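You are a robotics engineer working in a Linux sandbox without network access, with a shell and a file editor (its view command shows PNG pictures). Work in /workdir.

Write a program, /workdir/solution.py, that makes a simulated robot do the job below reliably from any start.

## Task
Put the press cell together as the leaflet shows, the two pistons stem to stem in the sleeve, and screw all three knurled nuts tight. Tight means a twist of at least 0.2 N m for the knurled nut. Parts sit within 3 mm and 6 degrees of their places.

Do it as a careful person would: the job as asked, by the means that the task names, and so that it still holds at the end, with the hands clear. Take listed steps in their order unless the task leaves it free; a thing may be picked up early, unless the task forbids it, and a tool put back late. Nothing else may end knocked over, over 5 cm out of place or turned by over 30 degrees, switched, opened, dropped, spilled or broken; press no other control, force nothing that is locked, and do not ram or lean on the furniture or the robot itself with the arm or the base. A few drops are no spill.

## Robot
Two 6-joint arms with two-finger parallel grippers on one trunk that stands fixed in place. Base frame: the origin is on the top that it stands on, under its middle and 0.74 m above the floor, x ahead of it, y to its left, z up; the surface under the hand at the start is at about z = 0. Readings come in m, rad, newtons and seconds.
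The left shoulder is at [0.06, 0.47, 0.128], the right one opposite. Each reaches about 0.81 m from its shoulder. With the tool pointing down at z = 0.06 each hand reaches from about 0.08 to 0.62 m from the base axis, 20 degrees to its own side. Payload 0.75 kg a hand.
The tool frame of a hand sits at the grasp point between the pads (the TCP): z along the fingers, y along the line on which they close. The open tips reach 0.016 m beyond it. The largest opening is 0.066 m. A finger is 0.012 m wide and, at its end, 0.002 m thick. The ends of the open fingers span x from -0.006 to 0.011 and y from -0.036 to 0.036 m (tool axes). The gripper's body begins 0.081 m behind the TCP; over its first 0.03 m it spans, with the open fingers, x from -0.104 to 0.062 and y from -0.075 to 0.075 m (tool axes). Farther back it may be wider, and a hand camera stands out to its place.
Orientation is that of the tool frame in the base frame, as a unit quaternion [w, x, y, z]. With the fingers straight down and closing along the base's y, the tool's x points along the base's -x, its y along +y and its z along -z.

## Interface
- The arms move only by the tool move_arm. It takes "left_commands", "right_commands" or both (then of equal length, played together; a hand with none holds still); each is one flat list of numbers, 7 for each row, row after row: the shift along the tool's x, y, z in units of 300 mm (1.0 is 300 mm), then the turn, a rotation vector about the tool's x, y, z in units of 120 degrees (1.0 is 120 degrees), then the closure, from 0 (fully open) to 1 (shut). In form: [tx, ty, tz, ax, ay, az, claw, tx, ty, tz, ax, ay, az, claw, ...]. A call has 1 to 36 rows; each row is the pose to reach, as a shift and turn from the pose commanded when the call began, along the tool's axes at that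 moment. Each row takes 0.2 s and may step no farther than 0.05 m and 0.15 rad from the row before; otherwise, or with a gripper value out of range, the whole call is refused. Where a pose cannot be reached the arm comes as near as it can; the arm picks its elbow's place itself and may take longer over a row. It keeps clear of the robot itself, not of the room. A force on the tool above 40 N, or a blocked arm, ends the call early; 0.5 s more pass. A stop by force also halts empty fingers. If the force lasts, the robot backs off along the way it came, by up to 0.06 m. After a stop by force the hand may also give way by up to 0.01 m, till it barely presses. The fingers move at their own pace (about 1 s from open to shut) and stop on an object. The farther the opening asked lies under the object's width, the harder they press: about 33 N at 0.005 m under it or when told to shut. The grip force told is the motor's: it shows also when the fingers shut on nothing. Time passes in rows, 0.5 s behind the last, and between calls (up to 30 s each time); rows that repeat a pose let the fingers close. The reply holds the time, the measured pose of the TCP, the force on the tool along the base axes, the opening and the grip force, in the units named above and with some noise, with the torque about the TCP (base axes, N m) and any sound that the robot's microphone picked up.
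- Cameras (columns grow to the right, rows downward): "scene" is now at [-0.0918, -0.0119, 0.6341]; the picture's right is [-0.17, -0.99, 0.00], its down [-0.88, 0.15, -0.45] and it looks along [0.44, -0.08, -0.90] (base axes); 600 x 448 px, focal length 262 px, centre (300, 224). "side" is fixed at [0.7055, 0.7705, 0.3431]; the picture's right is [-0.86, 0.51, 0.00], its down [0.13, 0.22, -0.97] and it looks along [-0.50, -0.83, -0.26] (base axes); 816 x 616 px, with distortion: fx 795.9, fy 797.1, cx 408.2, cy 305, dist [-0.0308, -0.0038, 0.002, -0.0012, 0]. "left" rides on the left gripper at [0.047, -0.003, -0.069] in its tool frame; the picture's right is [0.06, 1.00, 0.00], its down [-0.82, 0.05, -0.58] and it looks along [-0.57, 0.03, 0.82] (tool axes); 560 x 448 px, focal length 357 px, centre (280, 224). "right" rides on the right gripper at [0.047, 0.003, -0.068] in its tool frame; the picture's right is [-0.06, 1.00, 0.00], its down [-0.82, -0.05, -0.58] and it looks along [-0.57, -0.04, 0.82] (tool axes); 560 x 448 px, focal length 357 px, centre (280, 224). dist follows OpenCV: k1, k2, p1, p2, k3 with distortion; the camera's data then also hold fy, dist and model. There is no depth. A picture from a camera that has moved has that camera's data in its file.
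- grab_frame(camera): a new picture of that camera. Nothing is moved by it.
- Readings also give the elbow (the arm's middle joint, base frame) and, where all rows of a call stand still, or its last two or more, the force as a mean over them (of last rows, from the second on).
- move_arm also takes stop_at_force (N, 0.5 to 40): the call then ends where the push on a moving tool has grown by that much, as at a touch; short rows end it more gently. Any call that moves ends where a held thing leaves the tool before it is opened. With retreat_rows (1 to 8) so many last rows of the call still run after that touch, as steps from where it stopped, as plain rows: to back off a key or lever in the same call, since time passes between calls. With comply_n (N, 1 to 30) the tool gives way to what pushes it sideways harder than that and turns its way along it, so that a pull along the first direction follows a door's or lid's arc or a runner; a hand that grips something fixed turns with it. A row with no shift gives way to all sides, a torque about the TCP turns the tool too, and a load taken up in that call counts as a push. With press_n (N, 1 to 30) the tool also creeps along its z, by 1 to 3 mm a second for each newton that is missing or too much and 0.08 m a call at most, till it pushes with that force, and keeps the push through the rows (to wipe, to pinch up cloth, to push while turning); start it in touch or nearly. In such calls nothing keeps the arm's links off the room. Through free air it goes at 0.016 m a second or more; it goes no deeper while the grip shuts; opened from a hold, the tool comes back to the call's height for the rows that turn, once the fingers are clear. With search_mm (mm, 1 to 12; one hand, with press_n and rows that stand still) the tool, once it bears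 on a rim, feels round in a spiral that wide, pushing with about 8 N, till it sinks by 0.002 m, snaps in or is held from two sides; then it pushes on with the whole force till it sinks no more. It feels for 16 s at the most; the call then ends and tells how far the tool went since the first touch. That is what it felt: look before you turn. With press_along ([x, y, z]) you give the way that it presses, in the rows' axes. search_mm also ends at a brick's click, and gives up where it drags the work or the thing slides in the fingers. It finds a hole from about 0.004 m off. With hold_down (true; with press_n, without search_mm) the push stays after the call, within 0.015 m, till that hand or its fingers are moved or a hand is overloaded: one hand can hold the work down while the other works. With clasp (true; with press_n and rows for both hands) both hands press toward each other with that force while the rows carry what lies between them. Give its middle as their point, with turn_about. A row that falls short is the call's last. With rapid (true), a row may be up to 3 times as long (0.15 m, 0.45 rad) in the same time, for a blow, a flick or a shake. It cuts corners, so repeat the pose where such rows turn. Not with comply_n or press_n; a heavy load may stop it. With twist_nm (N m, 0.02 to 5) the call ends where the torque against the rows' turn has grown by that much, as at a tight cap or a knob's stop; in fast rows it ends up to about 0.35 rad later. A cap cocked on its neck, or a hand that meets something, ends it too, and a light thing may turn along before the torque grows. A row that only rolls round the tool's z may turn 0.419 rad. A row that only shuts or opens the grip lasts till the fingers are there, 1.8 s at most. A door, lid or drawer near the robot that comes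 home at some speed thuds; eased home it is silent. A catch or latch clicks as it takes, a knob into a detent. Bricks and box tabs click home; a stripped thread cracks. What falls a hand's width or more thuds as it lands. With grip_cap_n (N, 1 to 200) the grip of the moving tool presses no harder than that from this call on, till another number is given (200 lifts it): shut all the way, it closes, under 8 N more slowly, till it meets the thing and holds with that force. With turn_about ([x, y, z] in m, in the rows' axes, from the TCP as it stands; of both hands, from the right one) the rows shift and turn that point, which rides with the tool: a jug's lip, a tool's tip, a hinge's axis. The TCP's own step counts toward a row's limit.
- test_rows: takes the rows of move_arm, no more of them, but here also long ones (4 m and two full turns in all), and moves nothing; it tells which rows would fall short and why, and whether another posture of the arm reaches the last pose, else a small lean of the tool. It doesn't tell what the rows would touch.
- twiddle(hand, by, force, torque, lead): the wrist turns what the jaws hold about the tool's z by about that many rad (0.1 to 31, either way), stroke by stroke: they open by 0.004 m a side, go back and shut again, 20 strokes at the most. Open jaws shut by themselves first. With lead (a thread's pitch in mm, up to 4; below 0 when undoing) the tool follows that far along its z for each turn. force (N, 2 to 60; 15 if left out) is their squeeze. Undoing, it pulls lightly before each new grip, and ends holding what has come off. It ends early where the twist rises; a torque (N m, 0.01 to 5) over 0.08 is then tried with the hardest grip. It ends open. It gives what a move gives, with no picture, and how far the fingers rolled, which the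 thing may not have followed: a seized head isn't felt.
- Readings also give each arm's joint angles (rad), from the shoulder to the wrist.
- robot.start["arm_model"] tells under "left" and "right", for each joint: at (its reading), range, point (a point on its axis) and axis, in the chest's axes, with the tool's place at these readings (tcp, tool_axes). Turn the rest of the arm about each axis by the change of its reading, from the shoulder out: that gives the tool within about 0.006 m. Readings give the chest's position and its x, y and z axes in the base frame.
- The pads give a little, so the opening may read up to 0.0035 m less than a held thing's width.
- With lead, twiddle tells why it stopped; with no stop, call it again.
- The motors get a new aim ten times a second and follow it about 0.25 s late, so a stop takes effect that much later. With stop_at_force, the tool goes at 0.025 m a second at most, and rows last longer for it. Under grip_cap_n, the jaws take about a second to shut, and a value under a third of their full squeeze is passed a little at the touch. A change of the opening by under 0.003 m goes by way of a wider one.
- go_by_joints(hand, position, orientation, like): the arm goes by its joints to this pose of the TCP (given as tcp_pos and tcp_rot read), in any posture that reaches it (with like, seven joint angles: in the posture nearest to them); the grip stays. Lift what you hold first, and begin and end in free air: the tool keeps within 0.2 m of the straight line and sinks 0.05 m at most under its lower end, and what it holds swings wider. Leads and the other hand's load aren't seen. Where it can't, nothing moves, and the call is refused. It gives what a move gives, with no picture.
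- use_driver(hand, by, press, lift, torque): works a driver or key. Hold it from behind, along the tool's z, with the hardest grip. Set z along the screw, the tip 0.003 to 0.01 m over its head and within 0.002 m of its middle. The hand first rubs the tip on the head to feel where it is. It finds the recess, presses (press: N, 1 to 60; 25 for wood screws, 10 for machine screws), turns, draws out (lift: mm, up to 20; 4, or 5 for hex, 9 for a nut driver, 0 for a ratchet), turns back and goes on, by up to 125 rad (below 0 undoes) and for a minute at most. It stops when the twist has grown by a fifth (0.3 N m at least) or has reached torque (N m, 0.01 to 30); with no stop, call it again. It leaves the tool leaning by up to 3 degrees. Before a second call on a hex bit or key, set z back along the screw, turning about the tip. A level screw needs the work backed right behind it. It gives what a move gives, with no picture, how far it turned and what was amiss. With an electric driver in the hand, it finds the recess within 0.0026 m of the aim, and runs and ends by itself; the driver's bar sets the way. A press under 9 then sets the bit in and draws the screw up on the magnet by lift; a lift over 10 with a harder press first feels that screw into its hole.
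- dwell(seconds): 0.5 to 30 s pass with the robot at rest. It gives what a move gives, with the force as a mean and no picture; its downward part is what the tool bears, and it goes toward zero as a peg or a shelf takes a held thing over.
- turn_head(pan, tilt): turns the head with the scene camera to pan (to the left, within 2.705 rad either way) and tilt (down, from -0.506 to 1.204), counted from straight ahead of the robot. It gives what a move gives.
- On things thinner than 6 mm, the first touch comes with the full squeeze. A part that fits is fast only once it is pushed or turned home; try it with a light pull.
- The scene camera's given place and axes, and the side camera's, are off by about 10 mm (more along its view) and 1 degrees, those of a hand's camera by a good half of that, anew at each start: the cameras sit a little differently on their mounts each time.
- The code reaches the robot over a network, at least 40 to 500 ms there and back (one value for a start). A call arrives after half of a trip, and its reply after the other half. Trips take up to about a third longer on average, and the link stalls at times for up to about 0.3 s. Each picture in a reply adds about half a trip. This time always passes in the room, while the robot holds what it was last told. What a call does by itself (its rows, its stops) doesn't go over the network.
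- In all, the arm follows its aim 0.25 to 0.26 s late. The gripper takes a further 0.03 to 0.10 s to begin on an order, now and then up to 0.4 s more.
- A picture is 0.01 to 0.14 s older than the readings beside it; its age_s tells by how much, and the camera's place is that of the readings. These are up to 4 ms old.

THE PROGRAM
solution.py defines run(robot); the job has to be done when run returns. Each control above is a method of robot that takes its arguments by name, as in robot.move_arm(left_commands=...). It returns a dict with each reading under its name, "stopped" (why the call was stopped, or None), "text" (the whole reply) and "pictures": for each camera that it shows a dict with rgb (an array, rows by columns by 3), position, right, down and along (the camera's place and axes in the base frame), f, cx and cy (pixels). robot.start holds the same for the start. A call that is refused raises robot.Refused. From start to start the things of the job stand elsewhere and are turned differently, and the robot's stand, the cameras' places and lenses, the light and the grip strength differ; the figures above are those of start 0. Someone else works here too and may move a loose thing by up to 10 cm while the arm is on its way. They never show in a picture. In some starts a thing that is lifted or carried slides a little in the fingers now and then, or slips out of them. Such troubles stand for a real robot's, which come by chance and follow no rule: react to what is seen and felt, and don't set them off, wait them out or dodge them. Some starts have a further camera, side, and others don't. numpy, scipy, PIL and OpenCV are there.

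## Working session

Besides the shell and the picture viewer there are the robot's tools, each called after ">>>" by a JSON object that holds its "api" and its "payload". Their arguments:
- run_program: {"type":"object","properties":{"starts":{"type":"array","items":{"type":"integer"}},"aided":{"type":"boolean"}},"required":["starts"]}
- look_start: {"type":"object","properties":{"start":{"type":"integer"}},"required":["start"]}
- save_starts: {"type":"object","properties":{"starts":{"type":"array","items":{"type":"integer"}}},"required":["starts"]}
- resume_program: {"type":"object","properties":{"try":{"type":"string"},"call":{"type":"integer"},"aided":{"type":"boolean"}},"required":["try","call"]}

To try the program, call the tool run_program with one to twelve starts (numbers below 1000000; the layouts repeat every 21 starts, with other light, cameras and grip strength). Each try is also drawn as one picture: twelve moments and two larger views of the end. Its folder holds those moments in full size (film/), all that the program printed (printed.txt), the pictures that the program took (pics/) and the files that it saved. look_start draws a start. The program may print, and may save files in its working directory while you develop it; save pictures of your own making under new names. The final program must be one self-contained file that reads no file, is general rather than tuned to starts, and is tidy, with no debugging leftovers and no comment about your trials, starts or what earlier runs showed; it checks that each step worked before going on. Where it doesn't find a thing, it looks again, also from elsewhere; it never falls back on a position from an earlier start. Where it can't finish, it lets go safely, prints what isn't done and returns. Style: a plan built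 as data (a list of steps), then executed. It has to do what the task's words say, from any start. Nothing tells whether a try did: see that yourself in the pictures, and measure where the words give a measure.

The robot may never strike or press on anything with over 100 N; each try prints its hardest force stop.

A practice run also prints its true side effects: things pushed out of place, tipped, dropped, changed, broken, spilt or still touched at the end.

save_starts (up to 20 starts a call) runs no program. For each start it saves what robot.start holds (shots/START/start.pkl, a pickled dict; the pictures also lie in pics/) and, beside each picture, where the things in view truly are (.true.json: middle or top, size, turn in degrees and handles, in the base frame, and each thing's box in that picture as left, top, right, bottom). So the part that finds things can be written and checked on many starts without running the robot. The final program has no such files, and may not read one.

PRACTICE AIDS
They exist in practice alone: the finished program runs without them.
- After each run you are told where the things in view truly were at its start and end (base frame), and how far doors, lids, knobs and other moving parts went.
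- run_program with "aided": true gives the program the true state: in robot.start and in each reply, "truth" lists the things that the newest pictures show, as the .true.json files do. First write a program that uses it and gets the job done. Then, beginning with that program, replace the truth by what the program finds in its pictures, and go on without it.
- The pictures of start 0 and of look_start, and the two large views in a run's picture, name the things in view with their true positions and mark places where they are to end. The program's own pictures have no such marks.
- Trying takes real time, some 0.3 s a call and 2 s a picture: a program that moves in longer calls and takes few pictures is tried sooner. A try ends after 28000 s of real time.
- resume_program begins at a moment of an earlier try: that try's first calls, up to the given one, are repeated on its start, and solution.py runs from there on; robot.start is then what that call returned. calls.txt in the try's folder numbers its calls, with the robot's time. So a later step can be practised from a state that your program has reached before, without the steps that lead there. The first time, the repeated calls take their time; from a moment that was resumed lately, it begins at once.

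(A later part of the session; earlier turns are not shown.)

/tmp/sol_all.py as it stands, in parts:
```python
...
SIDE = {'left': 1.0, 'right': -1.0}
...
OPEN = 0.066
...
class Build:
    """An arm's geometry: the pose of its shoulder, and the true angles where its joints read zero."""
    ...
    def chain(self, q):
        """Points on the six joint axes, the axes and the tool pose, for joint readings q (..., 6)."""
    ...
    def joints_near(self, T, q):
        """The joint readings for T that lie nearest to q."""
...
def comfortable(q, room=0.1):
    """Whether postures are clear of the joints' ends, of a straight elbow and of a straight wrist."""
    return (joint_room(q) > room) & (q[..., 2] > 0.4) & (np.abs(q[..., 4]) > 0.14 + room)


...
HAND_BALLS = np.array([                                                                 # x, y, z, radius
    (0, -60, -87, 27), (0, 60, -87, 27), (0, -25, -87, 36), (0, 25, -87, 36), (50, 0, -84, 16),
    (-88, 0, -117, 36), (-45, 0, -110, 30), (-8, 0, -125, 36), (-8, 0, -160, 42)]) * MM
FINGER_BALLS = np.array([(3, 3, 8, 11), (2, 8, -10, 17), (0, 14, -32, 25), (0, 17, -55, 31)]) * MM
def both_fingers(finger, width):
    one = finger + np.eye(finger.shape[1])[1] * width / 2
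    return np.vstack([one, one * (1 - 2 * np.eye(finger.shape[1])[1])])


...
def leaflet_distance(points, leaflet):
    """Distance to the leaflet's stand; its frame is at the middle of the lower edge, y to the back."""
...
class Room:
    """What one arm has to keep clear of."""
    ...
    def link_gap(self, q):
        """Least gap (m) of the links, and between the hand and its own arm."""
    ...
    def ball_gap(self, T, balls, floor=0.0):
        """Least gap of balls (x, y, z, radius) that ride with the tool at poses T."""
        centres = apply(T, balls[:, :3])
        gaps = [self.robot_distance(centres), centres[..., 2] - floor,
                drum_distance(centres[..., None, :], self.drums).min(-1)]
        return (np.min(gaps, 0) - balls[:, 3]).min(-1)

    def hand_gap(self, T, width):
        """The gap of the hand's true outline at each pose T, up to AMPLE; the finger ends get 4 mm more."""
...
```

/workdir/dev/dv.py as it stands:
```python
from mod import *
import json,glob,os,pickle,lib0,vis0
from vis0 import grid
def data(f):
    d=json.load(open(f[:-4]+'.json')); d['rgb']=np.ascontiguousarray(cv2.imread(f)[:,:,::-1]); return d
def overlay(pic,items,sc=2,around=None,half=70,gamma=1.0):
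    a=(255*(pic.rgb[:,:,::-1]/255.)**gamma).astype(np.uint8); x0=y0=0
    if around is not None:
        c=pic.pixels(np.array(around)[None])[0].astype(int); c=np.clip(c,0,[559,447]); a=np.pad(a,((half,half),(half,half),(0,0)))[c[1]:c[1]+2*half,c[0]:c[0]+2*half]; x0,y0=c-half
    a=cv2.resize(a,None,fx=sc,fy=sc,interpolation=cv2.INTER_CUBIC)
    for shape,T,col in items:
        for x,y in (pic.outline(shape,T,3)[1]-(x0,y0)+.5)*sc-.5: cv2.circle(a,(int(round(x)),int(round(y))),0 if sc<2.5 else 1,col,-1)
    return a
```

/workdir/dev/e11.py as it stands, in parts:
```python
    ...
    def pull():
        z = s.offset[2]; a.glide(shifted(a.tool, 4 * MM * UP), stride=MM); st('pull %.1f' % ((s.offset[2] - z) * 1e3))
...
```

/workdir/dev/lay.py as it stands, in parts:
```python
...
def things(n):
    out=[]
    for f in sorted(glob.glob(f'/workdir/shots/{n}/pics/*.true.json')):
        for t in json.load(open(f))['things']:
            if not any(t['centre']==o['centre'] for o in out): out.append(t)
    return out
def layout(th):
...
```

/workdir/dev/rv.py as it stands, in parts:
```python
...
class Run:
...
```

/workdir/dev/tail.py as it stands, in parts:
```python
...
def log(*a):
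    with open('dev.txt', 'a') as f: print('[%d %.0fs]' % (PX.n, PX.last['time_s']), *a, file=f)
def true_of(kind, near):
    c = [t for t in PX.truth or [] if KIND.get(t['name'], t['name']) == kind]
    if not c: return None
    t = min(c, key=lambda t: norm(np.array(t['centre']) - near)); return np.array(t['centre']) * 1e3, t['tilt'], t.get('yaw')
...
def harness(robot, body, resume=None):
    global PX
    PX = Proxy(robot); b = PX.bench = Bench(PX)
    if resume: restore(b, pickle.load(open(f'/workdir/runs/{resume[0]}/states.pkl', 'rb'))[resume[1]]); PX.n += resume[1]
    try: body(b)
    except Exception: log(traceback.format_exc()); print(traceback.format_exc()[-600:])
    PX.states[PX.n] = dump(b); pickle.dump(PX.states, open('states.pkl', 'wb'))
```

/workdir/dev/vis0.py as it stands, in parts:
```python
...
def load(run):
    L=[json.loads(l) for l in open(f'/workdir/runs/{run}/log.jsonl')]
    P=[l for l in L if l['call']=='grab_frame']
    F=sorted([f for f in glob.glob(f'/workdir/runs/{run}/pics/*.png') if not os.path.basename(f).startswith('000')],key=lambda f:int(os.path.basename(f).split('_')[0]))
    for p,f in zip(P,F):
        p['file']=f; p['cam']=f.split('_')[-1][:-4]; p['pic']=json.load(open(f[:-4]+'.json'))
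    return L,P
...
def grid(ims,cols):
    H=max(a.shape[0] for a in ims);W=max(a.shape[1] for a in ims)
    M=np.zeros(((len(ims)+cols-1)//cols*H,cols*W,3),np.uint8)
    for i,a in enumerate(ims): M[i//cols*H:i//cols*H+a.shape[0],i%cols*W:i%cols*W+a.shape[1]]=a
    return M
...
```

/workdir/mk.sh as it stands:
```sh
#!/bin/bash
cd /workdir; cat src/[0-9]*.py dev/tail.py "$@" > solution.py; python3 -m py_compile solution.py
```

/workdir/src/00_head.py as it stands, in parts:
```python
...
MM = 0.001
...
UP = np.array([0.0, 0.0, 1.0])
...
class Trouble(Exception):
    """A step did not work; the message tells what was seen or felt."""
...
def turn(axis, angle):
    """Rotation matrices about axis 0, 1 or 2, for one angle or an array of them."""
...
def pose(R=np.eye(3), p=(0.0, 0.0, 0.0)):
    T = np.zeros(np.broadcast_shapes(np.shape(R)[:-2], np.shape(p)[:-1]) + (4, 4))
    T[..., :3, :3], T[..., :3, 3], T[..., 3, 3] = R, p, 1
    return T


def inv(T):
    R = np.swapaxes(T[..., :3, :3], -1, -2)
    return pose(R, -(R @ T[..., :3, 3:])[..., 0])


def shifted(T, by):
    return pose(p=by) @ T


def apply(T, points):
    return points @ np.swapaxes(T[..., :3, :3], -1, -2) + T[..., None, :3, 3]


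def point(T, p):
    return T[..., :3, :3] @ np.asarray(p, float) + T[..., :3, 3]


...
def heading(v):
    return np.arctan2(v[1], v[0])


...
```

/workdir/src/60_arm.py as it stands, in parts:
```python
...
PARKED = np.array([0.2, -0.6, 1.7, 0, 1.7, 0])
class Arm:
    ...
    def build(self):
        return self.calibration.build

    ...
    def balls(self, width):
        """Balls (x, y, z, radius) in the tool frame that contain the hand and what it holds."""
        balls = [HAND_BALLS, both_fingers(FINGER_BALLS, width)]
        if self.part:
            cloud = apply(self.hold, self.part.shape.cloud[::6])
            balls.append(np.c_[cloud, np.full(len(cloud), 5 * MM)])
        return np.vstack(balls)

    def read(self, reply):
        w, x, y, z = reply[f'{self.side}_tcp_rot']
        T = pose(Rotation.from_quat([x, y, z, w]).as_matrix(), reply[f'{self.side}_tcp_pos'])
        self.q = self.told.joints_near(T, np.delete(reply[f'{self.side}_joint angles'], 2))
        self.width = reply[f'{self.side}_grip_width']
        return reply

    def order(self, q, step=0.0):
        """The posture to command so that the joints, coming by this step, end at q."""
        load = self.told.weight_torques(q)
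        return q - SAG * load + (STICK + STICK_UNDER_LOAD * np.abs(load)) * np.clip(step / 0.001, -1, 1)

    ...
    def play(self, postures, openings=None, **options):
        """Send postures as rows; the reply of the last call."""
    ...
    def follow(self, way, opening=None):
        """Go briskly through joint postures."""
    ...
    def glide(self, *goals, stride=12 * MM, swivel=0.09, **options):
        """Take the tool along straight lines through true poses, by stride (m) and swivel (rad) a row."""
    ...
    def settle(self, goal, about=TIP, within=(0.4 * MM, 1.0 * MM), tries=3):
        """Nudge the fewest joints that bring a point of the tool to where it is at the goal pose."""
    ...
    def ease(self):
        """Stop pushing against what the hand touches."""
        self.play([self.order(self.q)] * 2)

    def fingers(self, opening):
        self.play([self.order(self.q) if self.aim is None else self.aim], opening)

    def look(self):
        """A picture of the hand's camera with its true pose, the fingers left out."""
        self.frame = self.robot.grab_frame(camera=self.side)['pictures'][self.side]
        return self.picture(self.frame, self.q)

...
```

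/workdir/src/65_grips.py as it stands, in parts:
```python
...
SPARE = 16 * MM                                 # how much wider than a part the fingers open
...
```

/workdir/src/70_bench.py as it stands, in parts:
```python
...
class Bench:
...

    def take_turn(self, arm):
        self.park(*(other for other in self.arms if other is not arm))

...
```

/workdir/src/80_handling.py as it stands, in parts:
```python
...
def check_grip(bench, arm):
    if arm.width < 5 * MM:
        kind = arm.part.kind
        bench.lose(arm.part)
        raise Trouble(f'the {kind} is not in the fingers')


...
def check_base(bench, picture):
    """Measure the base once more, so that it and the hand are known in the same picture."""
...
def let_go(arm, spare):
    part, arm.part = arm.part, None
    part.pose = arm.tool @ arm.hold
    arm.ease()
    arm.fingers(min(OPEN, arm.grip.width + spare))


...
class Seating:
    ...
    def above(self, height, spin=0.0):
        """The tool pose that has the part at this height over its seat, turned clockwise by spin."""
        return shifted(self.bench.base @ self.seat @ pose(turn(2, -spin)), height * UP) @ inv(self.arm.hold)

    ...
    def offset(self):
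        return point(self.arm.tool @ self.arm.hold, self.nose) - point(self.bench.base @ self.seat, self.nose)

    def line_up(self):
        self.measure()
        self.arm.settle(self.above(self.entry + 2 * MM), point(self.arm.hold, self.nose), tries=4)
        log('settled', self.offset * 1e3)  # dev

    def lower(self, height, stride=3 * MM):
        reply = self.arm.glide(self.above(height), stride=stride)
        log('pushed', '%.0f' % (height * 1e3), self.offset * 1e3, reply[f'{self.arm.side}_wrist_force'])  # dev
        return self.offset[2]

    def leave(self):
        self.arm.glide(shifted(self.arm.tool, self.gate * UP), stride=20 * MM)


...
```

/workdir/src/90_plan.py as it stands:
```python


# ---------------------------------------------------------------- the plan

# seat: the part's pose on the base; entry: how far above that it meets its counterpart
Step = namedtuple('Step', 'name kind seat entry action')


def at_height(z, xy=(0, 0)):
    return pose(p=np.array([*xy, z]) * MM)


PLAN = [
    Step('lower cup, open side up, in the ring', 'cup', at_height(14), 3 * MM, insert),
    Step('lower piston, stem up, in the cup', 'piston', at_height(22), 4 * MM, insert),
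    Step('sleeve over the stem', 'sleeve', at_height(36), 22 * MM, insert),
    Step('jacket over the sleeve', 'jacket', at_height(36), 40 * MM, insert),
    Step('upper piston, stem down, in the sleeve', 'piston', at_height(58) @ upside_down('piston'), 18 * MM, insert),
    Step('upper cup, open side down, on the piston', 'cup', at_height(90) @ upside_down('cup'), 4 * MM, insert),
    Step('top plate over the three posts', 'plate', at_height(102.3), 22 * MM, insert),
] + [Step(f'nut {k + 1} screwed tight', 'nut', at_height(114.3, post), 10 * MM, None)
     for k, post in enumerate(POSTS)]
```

```bash
cd /workdir
cat > src/85_screw.py <<'EOF'


# ---------------------------------------------------------------- screwing a nut on

LEAD = 1.25 * MM / (2 * np.pi)                  # how far a nut sinks for each rad
THREAD = 7.8 * MM                               # how far over its seat a nut takes the thread
SNUG = 0.12                                     # N m by which the twist grows when a nut meets the plate
TIGHT = 0.2                                     # N m
WRIST_FRICTION = 0.035                          # N m that the wrist's reading shows on top of the twist


class Screwing(Seating):
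    """A nut that is turned down its stud, stroke by stroke."""

    height = THREAD

    def reckon(self):
        """Count turns from where the hand is now."""
        turned = inv(self.bench.base @ self.seat) @ self.arm.tool @ self.arm.hold
        self.seat = self.seat @ pose(turn(2, heading(turned[:3, 0])))

    def span(self, sign):
        """How far the hand can turn on (sign 1) or back (-1) about the stud."""
        room, spins, q = self.bench.room(self.arm), sign * np.arange(0, 6, 0.1), [self.arm.q]
        T = self.above(self.offset[2], spins)
        for tool in T:
            q.append(self.arm.build.joints_near(tool, q[-1]))
        q = np.array(q[1:])
        free = (comfortable(q, 0.04) & (np.abs(q[:, 5]) < 2.9) & (room.link_gap(q) > 6 * MM)
                & (room.hand_gap(self.above(0.0, spins), self.arm.grip.width + SPARE / 2) > 2 * MM))
        return spins[np.argmin([*free[3:], False]) + 2] if free[3] else 0.0

    def spin(self, angle, start, end, swivel, **options):
        """Turn about the stud, going from one height to another."""
        shares = np.linspace(0, 1, int(abs(angle) / swivel) + 2)[1:]
        goals = [self.above(start + (end - start) * share, angle * share) for share in shares]
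        reply = self.arm.glide(*goals, stride=0.1, swivel=0.44, rapid=True, **options)
        self.reckon()
        return reply

    def stroke(self, angle, swivel):
        """Turn the nut on with a light push; whether it came up against something."""
        height = self.offset[2] - 2 * MM
        stopped = self.spin(angle, height, height - LEAD * angle, swivel, twist_nm=SNUG)['stopped']
        self.height = max(0.0, self.height - LEAD * angle)
        log('stroke %.1f' % angle, 'h %.1f' % (self.height * 1e3), self.offset * 1e3, 'w %.1f' % (self.arm.width * 1e3))  # dev
        return bool(stopped)

    def start(self):
        """Set the nut on its stud and turn it; whether it then withstands a light pull."""
        self.arm.glide(self.above(self.entry + 8 * MM))
        self.spin(self.span(-1), self.entry + 8 * MM, self.entry + 5 * MM, 0.35)
        self.line_up()
        self.lower(self.entry - 6 * MM, 2 * MM)
        self.height = THREAD
        self.stroke(self.span(1), 0.2)
        before = self.offset[2]
        self.arm.glide(shifted(self.arm.tool, 4.5 * MM * UP), stride=1.6 * MM)
        log('pull %.1f' % ((self.offset[2] - before) * 1e3), self.offset * 1e3)  # dev
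        return self.offset[2] < before + 2.7 * MM

    def regrip(self, most=2 * np.pi):
        """Open, turn back, and close on the middle of the nut."""
        arm = self.arm
        arm.ease()
        arm.fingers(arm.grip.width + 10 * MM)
        arm.hold = arm.grip.hold
        self.reckon()
        self.spin(max(-most, self.span(-1)), self.height, self.height, 0.35)
        self.part.pose = shifted(self.bench.base @ self.seat, self.height * UP)
        check_base(self.bench, arm.look())
        arm.settle(self.above(self.height), point(arm.hold, self.nose), (0.6 * MM, 1.5 * MM), tries=2)
        arm.fingers(0.0)
        log('regrip', self.offset * 1e3, 'w %.1f' % (arm.width * 1e3), true_of('nut', self.part.middle))  # dev
        check_grip(self.bench, arm)

    def pull_up(self):
        """Turn on in small steps, no farther than the fingers may slip; the twist felt after each."""
        for spin in np.arange(0.1, min(0.6, self.span(1)) + 0.05, 0.1):
            q = self.arm.build.joints_near(self.above(self.height - 2 * MM, spin), self.arm.q)
            moment = self.arm.play([self.arm.order(q)])[f'{self.arm.side}_moment']
            yield -self.arm.tool[:3, 2] @ moment - WRIST_FRICTION

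    def tighten(self):
        """Pull the nut up until two readings show more than the twist asked for; the twist reached."""
        twists = [0.0, 0.0]
        for _ in range(4):
            self.regrip(most=0.8)
            for twist in self.pull_up():
                twists = sorted(twists + [twist])[-2:]
                log('twist %.2f' % twist)  # dev
                if np.mean(twists) > 1.15 * TIGHT:
                    return np.mean(twists)
        return np.mean(twists)


def screw(bench, arm, step):
    """Start the held nut on its stud, run it down and pull it tight."""
    nut = Screwing(bench, arm, step)
    if not any(nut.start() for _ in range(5)):
        raise Trouble('the nut does not take the thread')
    for _ in range(60):
        nut.regrip()
        angle = nut.span(1)
        if nut.stroke(angle, 0.35 if nut.height - LEAD * angle > 0.5 * MM else 0.14):
            break
    twist = nut.tighten()
    let_go(arm, SPARE / 2)
    nut.leave()
    log('TIGHT %.2f' % twist)  # dev
EOF
sed -i 's/10 \* MM, None)/10 * MM, screw)/' src/90_plan.py
ls shots/0 shots/0/pics; ls runs/012_start6/pics | head -20; cat dev/mont.py dev/lay.py
```

```text
shots/0:
pics
start.pkl

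shots/0/pics:
000_left.json
000_left.png
000_left.true.json
000_right.json
000_right.png
000_right.true.json
000_scene.json
000_scene.png
000_scene.true.json
000_side.json
000_side.png
000_side.true.json
000_left.json
000_left.png
000_right.json
000_right.png
000_scene.json
000_scene.png
000_side.json
000_side.png
001_left.json
001_left.png
002_right.json
002_right.png
010_scene.json
010_scene.png
012_scene.json
012_scene.png
014_scene.json
014_scene.png
016_right.json
016_right.png
#!/usr/bin/env python3
import sys,cv2,numpy as np,os
out,cols,scale=sys.argv[1],int(sys.argv[2]),float(sys.argv[3]); fs=sys.argv[4:]
crop=os.environ.get('CROP'); g=float(os.environ.get('GAMMA',1))
ims=[]
for f in fs:
    a=cv2.imread(f)
    if crop: x0,y0,x1,y1=map(int,crop.split(',')); a=a[y0:y1,x0:x1]
    if g!=1: a=(255*(a/255.)**g).astype(np.uint8)
    a=cv2.resize(a,None,fx=scale,fy=scale,interpolation=cv2.INTER_CUBIC if scale>1 else cv2.INTER_AREA)
    cv2.putText(a,os.path.basename(f)[:-4],(3,14),0,0.5,(0,255,255),1); ims.append(a)
H=max(a.shape[0] for a in ims);W=max(a.shape[1] for a in ims)
rows=(len(ims)+cols-1)//cols; M=np.zeros((rows*H,cols*W,3),np.uint8)
for i,a in enumerate(ims): M[i//cols*H:i//cols*H+a.shape[0],i%cols*W:i%cols*W+a.shape[1]]=a
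cv2.imwrite(out,M)
from dv import *
KIND={'insulating cup':'cup','cell piston':'piston','pellet sleeve':'sleeve','steel jacket':'jacket','three-armed top plate':'plate','knurled nut':'nut'}
def things(n):
    out=[]
    for f in sorted(glob.glob(f'/workdir/shots/{n}/pics/*.true.json')):
        for t in json.load(open(f))['things']:
            if not any(t['centre']==o['centre'] for o in out): out.append(t)
    return out
def layout(th):
    parts=[]; B=None; LF=pose(turn(2,89*DEG),[-.17,-.043,0])@pose(p=[0,-.0965,0])
    for t in th:
        T=pose(turn(2,t.get('yaw',0)*DEG),[*t['centre'][:2],0])
        if t['name']=='press cell base': B=T
        elif t['name']=='leaflet': LF=T@pose(p=[0,-.0965,0])
        elif t['name'] in KIND:
            k=KIND[t['name']]
            if k=='plate': T=T@pose(p=[0,-.0102,0])
            parts.append(Part(k,T@upside_down(k) if t['tilt']>90 else T))
    return B,LF,parts
```

```bash
cd /workdir/dev && timeout 100 python3 -c "
from rv import *
ims=[]
for s in (1,6,8,11,12,19):
    r=Run('012_start%d'%s); n=[k for k in sorted(r.F) if 'scene' in r.F[k]][0]; ims.append(cv2.imread(r.F[n]))
cv2.imwrite('/workdir/v/a.png',grid(ims,3))"
```

```text
(no output)
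```

View /workdir/v/a.png

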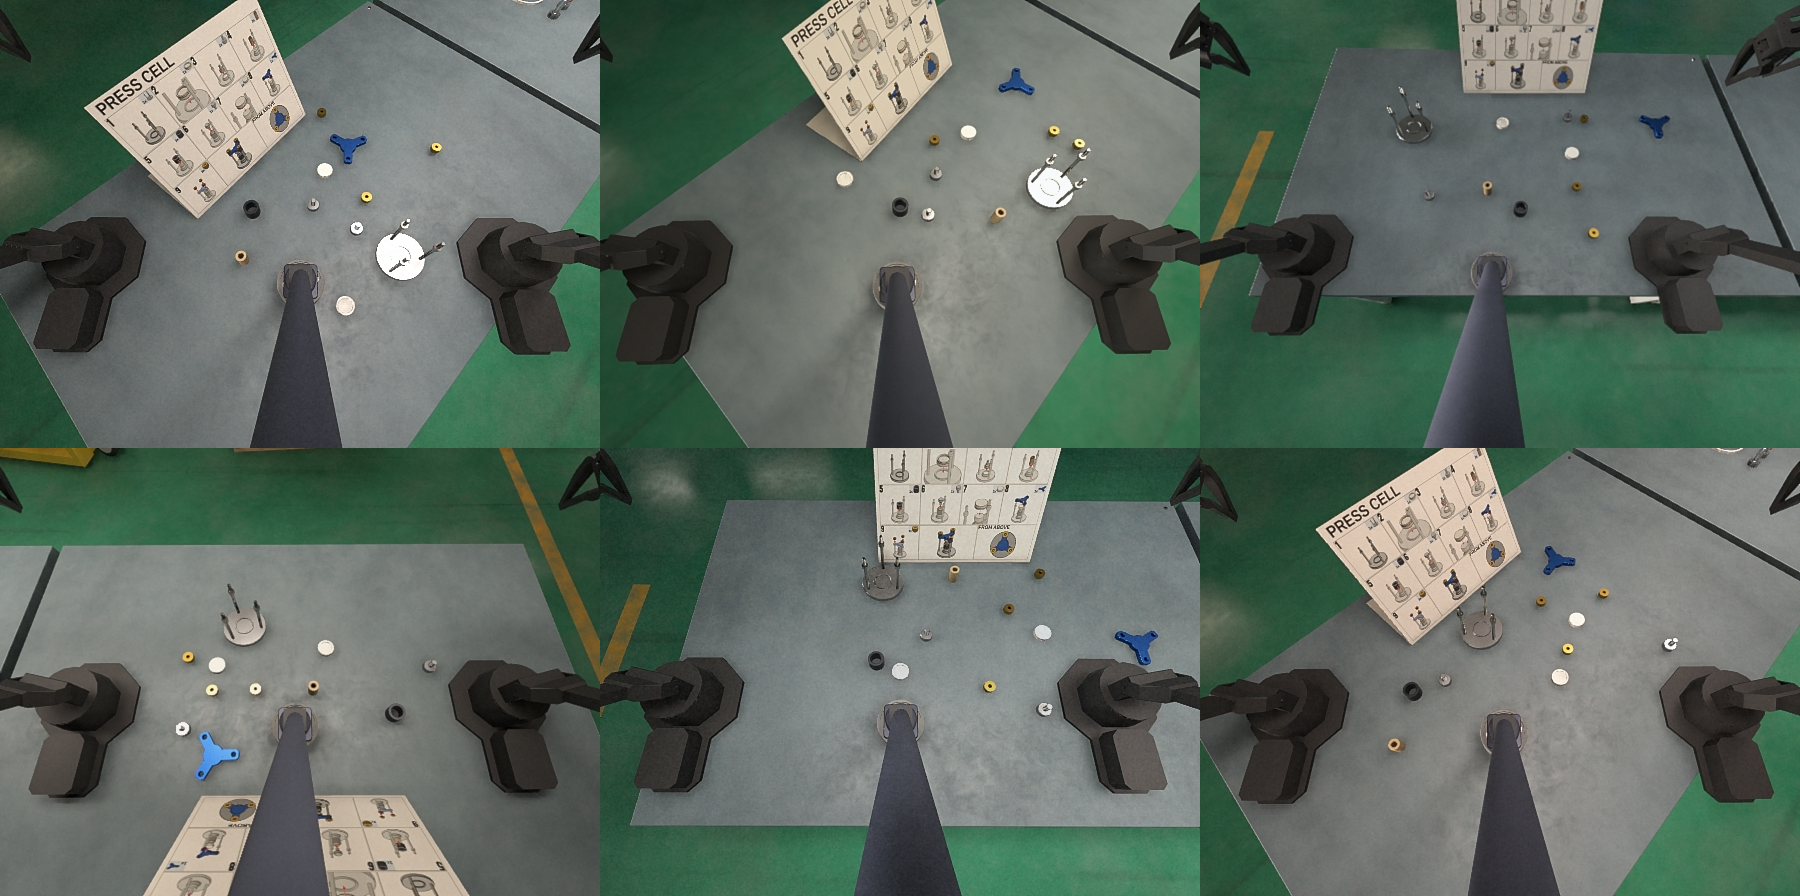

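```bash
cd /workdir/dev && cat > t33.py <<'EOF'
from lay import *
for n in range(40):
    st=pickle.load(open(f'/workdir/shots/{n}/start.pkl','rb')); B,LF,parts=layout(things(n)); out=[]
    Q={s:np.delete(st[f'{s}_joint angles'],2) for s in SIDE}
    for s in SIDE:
        o='left' if s=='right' else 'right'; b=Build(s); q=Q[s]; T=b.tool(q)
        up=q.copy(); up[1]-=0.25
        path=np.vstack([np.linspace(q,up,10),np.linspace(up,PARKED,30)]); balls=np.vstack([HAND_BALLS,both_fingers(FINGER_BALLS,OPEN)])
        room=Room(b,[],LF,Build(o).chain(Q[o] if s=='left' else PARKED)); TT=b.tool(path)
        ld=(leaflet_distance(apply(TT,balls[:,:3]),LF)-balls[:,3]).min(1)
        d2=(leaflet_distance(apply(b.tool(np.linspace(q,PARKED,30)),balls[:,:3]),LF)-balls[:,3]).min()
        out.append('%s %s z %.3f min %.3f lf %.3f %.3f direct %.3f gap %.3f'%(s[0],T[:3,3].round(2),TT[9,2,3],TT[9:,2,3].min(),ld[0],ld.min(),d2,min(room.link_gap(path).min(),room.ball_gap(TT,balls).min())))
    print(n,*out,sep=' | ')
EOF
timeout 200 python3 t33.py
```

```text
0 | l [0.35 0.08 0.22] z 0.341 min 0.341 lf 0.453 0.453 direct 0.453 gap 0.040 | r [ 0.35 -0.22  0.22] z 0.317 min 0.317 lf 0.466 0.460 direct 0.460 gap 0.040
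1 | l [0.4  0.47 0.27] z 0.345 min 0.345 lf 0.071 0.071 direct 0.049 gap 0.040 | r [ 0.35 -0.4   0.27] z 0.341 min 0.341 lf 0.436 0.436 direct 0.436 gap 0.040
2 | l [0.29 0.06 0.27] z 0.387 min 0.357 lf 0.254 0.254 direct 0.249 gap 0.030 | r [ 0.36 -0.21  0.22] z 0.320 min 0.320 lf 0.180 0.180 direct 0.180 gap 0.040
3 | l [0.35 0.04 0.22] z 0.347 min 0.347 lf 0.116 0.098 direct 0.046 gap 0.031 | r [ 0.39 -0.28  0.22] z 0.315 min 0.315 lf 0.283 0.283 direct 0.283 gap 0.040
4 | l [0.29 0.   0.22] z 0.347 min 0.347 lf 0.157 0.101 direct 0.054 gap 0.031 | r [ 0.39 -0.45  0.29] z 0.369 min 0.357 lf 0.393 0.393 direct 0.393 gap 0.040
5 | l [ 0.29 -0.    0.22] z 0.351 min 0.351 lf 0.139 0.104 direct 0.053 gap 0.028 | r [ 0.25 -0.34  0.34] z 0.392 min 0.357 lf 0.396 0.396 direct 0.396 gap 0.035
6 | l [ 0.29 -0.    0.22] z 0.345 min 0.345 lf 0.139 0.109 direct 0.046 gap 0.020 | r [ 0.3  -0.44  0.28] z 0.340 min 0.340 lf 0.468 0.468 direct 0.468 gap 0.040
7 | l [0.4  0.47 0.2 ] z 0.285 min 0.285 lf 0.120 0.120 direct 0.111 gap 0.040 | r [ 0.37 -0.43  0.32] z 0.388 min 0.357 lf 0.406 0.406 direct 0.406 gap 0.040
8 | l [0.34 0.09 0.22] z 0.338 min 0.338 lf 0.294 0.294 direct 0.294 gap 0.026 | r [ 0.32 -0.15  0.25] z 0.343 min 0.343 lf 0.327 0.327 direct 0.327 gap 0.040
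9 | l [0.4  0.47 0.2 ] z 0.285 min 0.285 lf 0.066 0.064 direct 0.051 gap 0.040 | r [ 0.33 -0.35  0.31] z 0.380 min 0.357 lf 0.397 0.397 direct 0.397 gap 0.040
10 | l [0.4  0.47 0.28] z 0.359 min 0.357 lf 0.067 0.067 direct 0.047 gap 0.040 | r [ 0.34 -0.29  0.29] z 0.362 min 0.357 lf 0.352 0.352 direct 0.352 gap 0.040
11 | l [0.29 0.21 0.31] z 0.393 min 0.357 lf 0.445 0.442 direct 0.445 gap -0.001 | r [ 0.29 -0.01  0.22] z 0.346 min 0.346 lf 0.404 0.404 direct 0.404 gap 0.034
12 | l [0.29 0.02 0.26] z 0.380 min 0.357 lf 0.206 0.206 direct 0.194 gap 0.012 | r [ 0.31 -0.28  0.3 ] z 0.376 min 0.357 lf 0.211 0.211 direct 0.211 gap 0.040
13 | l [0.4  0.47 0.21] z 0.286 min 0.286 lf 0.557 0.483 direct 0.483 gap 0.040 | r [ 0.31 -0.4   0.31] z 0.374 min 0.357 lf 0.489 0.460 direct 0.460 gap 0.040
14 | l [0.35 0.07 0.22] z 0.341 min 0.341 lf 0.281 0.281 direct 0.281 gap 0.040 | r [ 0.36 -0.21  0.22] z 0.322 min 0.322 lf 0.275 0.275 direct 0.275 gap 0.040
15 | l [0.27 0.23 0.31] z 0.381 min 0.357 lf 0.428 0.427 direct 0.428 gap 0.039 | r [ 0.4  -0.47  0.2 ] z 0.285 min 0.285 lf 0.527 0.460 direct 0.460 gap 0.040
16 | l [0.35 0.06 0.22] z 0.342 min 0.342 lf 0.083 0.078 direct 0.024 gap 0.039 | r [ 0.33 -0.3   0.26] z 0.337 min 0.337 lf 0.337 0.337 direct 0.337 gap 0.040
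17 | l [0.4  0.47 0.2 ] z 0.285 min 0.285 lf 0.557 0.483 direct 0.483 gap 0.040 | r [ 0.33 -0.38  0.33] z 0.399 min 0.357 lf 0.511 0.460 direct 0.460 gap 0.040
18 | l [0.29 0.01 0.22] z 0.346 min 0.346 lf 0.126 0.087 direct 0.030 gap 0.034 | r [ 0.32 -0.27  0.27] z 0.349 min 0.349 lf 0.330 0.330 direct 0.330 gap 0.040
19 | l [0.33 0.14 0.22] z 0.327 min 0.327 lf 0.067 0.056 direct 0.012 gap 0.040 | r [ 0.32 -0.16  0.22] z 0.321 min 0.321 lf 0.264 0.264 direct 0.264 gap 0.040
20 | l [0.4  0.47 0.26] z 0.339 min 0.339 lf 0.437 0.437 direct 0.437 gap 0.040 | r [ 0.36 -0.47  0.26] z 0.334 min 0.334 lf 0.213 0.213 direct 0.213 gap 0.040
21 | l [0.34 0.11 0.22] z 0.333 min 0.333 lf 0.445 0.445 direct 0.445 gap 0.040 | r [ 0.3  -0.19  0.29] z 0.376 min 0.357 lf 0.448 0.443 direct 0.448 gap 0.040
22 | l [0.4  0.47 0.3 ] z 0.374 min 0.357 lf 0.085 0.073 direct 0.061 gap 0.040 | r [ 0.34 -0.48  0.3 ] z 0.364 min 0.357 lf 0.524 0.524 direct 0.524 gap 0.040
23 | l [0.35 0.06 0.22] z 0.344 min 0.344 lf 0.173 0.173 direct 0.173 gap 0.038 | r [ 0.29 -0.2   0.31] z 0.390 min 0.357 lf 0.276 0.276 direct 0.276 gap 0.038
24 | l [0.35 0.03 0.22] z 0.348 min 0.348 lf 0.118 0.101 direct 0.048 gap 0.028 | r [ 0.3  -0.29  0.33] z 0.399 min 0.357 lf 0.396 0.396 direct 0.396 gap 0.037
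25 | l [0.4  0.47 0.28] z 0.360 min 0.357 lf 0.590 0.483 direct 0.483 gap 0.040 | r [ 0.29 -0.34  0.29] z 0.347 min 0.347 lf 0.444 0.427 direct 0.444 gap 0.040
26 | l [0.4  0.47 0.3 ] z 0.378 min 0.357 lf 0.598 0.483 direct 0.483 gap 0.040 | r [ 0.3  -0.47  0.3 ] z 0.359 min 0.357 lf 0.491 0.460 direct 0.460 gap 0.040
27 | l [0.4  0.47 0.28] z 0.356 min 0.356 lf 0.588 0.483 direct 0.483 gap 0.040 | r [ 0.35 -0.4   0.28] z 0.351 min 0.351 lf 0.504 0.460 direct 0.460 gap 0.040
28 | l [0.4  0.47 0.29] z 0.373 min 0.357 lf 0.595 0.483 direct 0.483 gap 0.040 | r [ 0.33 -0.37  0.3 ] z 0.365 min 0.357 lf 0.489 0.460 direct 0.460 gap 0.040
29 | l [0.33 0.14 0.22] z 0.327 min 0.327 lf 0.437 0.437 direct 0.437 gap 0.040 | r [ 0.3  -0.18  0.27] z 0.354 min 0.354 lf 0.438 0.438 direct 0.438 gap 0.040
30 | l [0.4  0.47 0.2 ] z 0.285 min 0.285 lf 0.066 0.064 direct 0.051 gap 0.040 | r [ 0.3  -0.29  0.32] z 0.386 min 0.357 lf 0.381 0.381 direct 0.381 gap 0.039
31 | l [0.29 0.02 0.22] z 0.344 min 0.344 lf 0.149 0.085 direct 0.039 gap 0.037 | r [ 0.29 -0.3   0.31] z 0.371 min 0.357 lf 0.397 0.397 direct 0.397 gap 0.040
32 | l [0.33 0.26 0.29] z 0.369 min 0.357 lf 0.473 0.469 direct 0.473 gap 0.040 | r [ 0.29 -0.01  0.22] z 0.346 min 0.346 lf 0.405 0.405 direct 0.405 gap 0.034
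33 | l [0.4  0.47 0.22] z 0.301 min 0.301 lf 0.368 0.368 direct 0.368 gap 0.040 | r [ 0.35 -0.32  0.23] z 0.303 min 0.303 lf 0.141 0.141 direct 0.141 gap 0.040
34 | l [0.4  0.47 0.26] z 0.338 min 0.338 lf 0.580 0.483 direct 0.483 gap 0.040 | r [ 0.3  -0.41  0.26] z 0.318 min 0.318 lf 0.453 0.436 direct 0.453 gap 0.040
35 | l [0.35 0.03 0.22] z 0.350 min 0.350 lf 0.276 0.276 direct 0.275 gap 0.027 | r [ 0.36 -0.27  0.28] z 0.359 min 0.357 lf 0.307 0.307 direct 0.307 gap 0.040
36 | l [0.31 0.28 0.34] z 0.415 min 0.357 lf 0.484 0.473 direct 0.483 gap 0.034 | r [ 0.4  -0.47  0.2 ] z 0.285 min 0.285 lf 0.527 0.460 direct 0.460 gap 0.040
37 | l [0.35 0.04 0.22] z 0.348 min 0.348 lf 0.097 0.091 direct 0.034 gap 0.031 | r [ 0.34 -0.3   0.27] z 0.342 min 0.342 lf 0.336 0.336 direct 0.336 gap 0.040
38 | l [0.29 0.01 0.22] z 0.346 min 0.346 lf 0.404 0.404 direct 0.404 gap 0.034 | r [ 0.38 -0.37  0.3 ] z 0.374 min 0.357 lf 0.534 0.460 direct 0.460 gap 0.040
39 | l [0.4  0.47 0.2 ] z 0.285 min 0.285 lf 0.087 0.082 direct 0.063 gap 0.040 | r [ 0.3  -0.29  0.35] z 0.416 min 0.357 lf 0.385 0.385 direct 0.385 gap 0.034
```

```bash
cd /workdir && python3 - <<'EOF'
p='src/70_bench.py'; s=open(p).read()
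s=s.replace('''    def take_turn(self, arm):''','''    def clear_the_view(self):
        """Raise the hands over whatever stands on the table and park them, the outer one first."""
        for arm in sorted(self.arms, key=lambda arm: -abs(arm.tool[1, 3])):
            arm.follow([arm.q, arm.q - (0, 0.25, 0, 0, 0, 0), PARKED], OPEN)

    def take_turn(self, arm):''')
open(p,'w').write(s)
EOF
cat > dev/e16.py <<'EOF'
def body(b):
    b.clear_the_view()
    for pan, tilt in ((0, 1.2), (0, 0.85)):
        PX.turn_head(pan=pan, tilt=tilt); PX.grab_frame(camera='scene')
    for a in b.arms: a.fingers(0); log('grip', PX.last[a.side + '_gripper_force'])
def run(robot): harness(robot, body)
EOF
./mk.sh dev/e16.py
```

```text
(no output)
```

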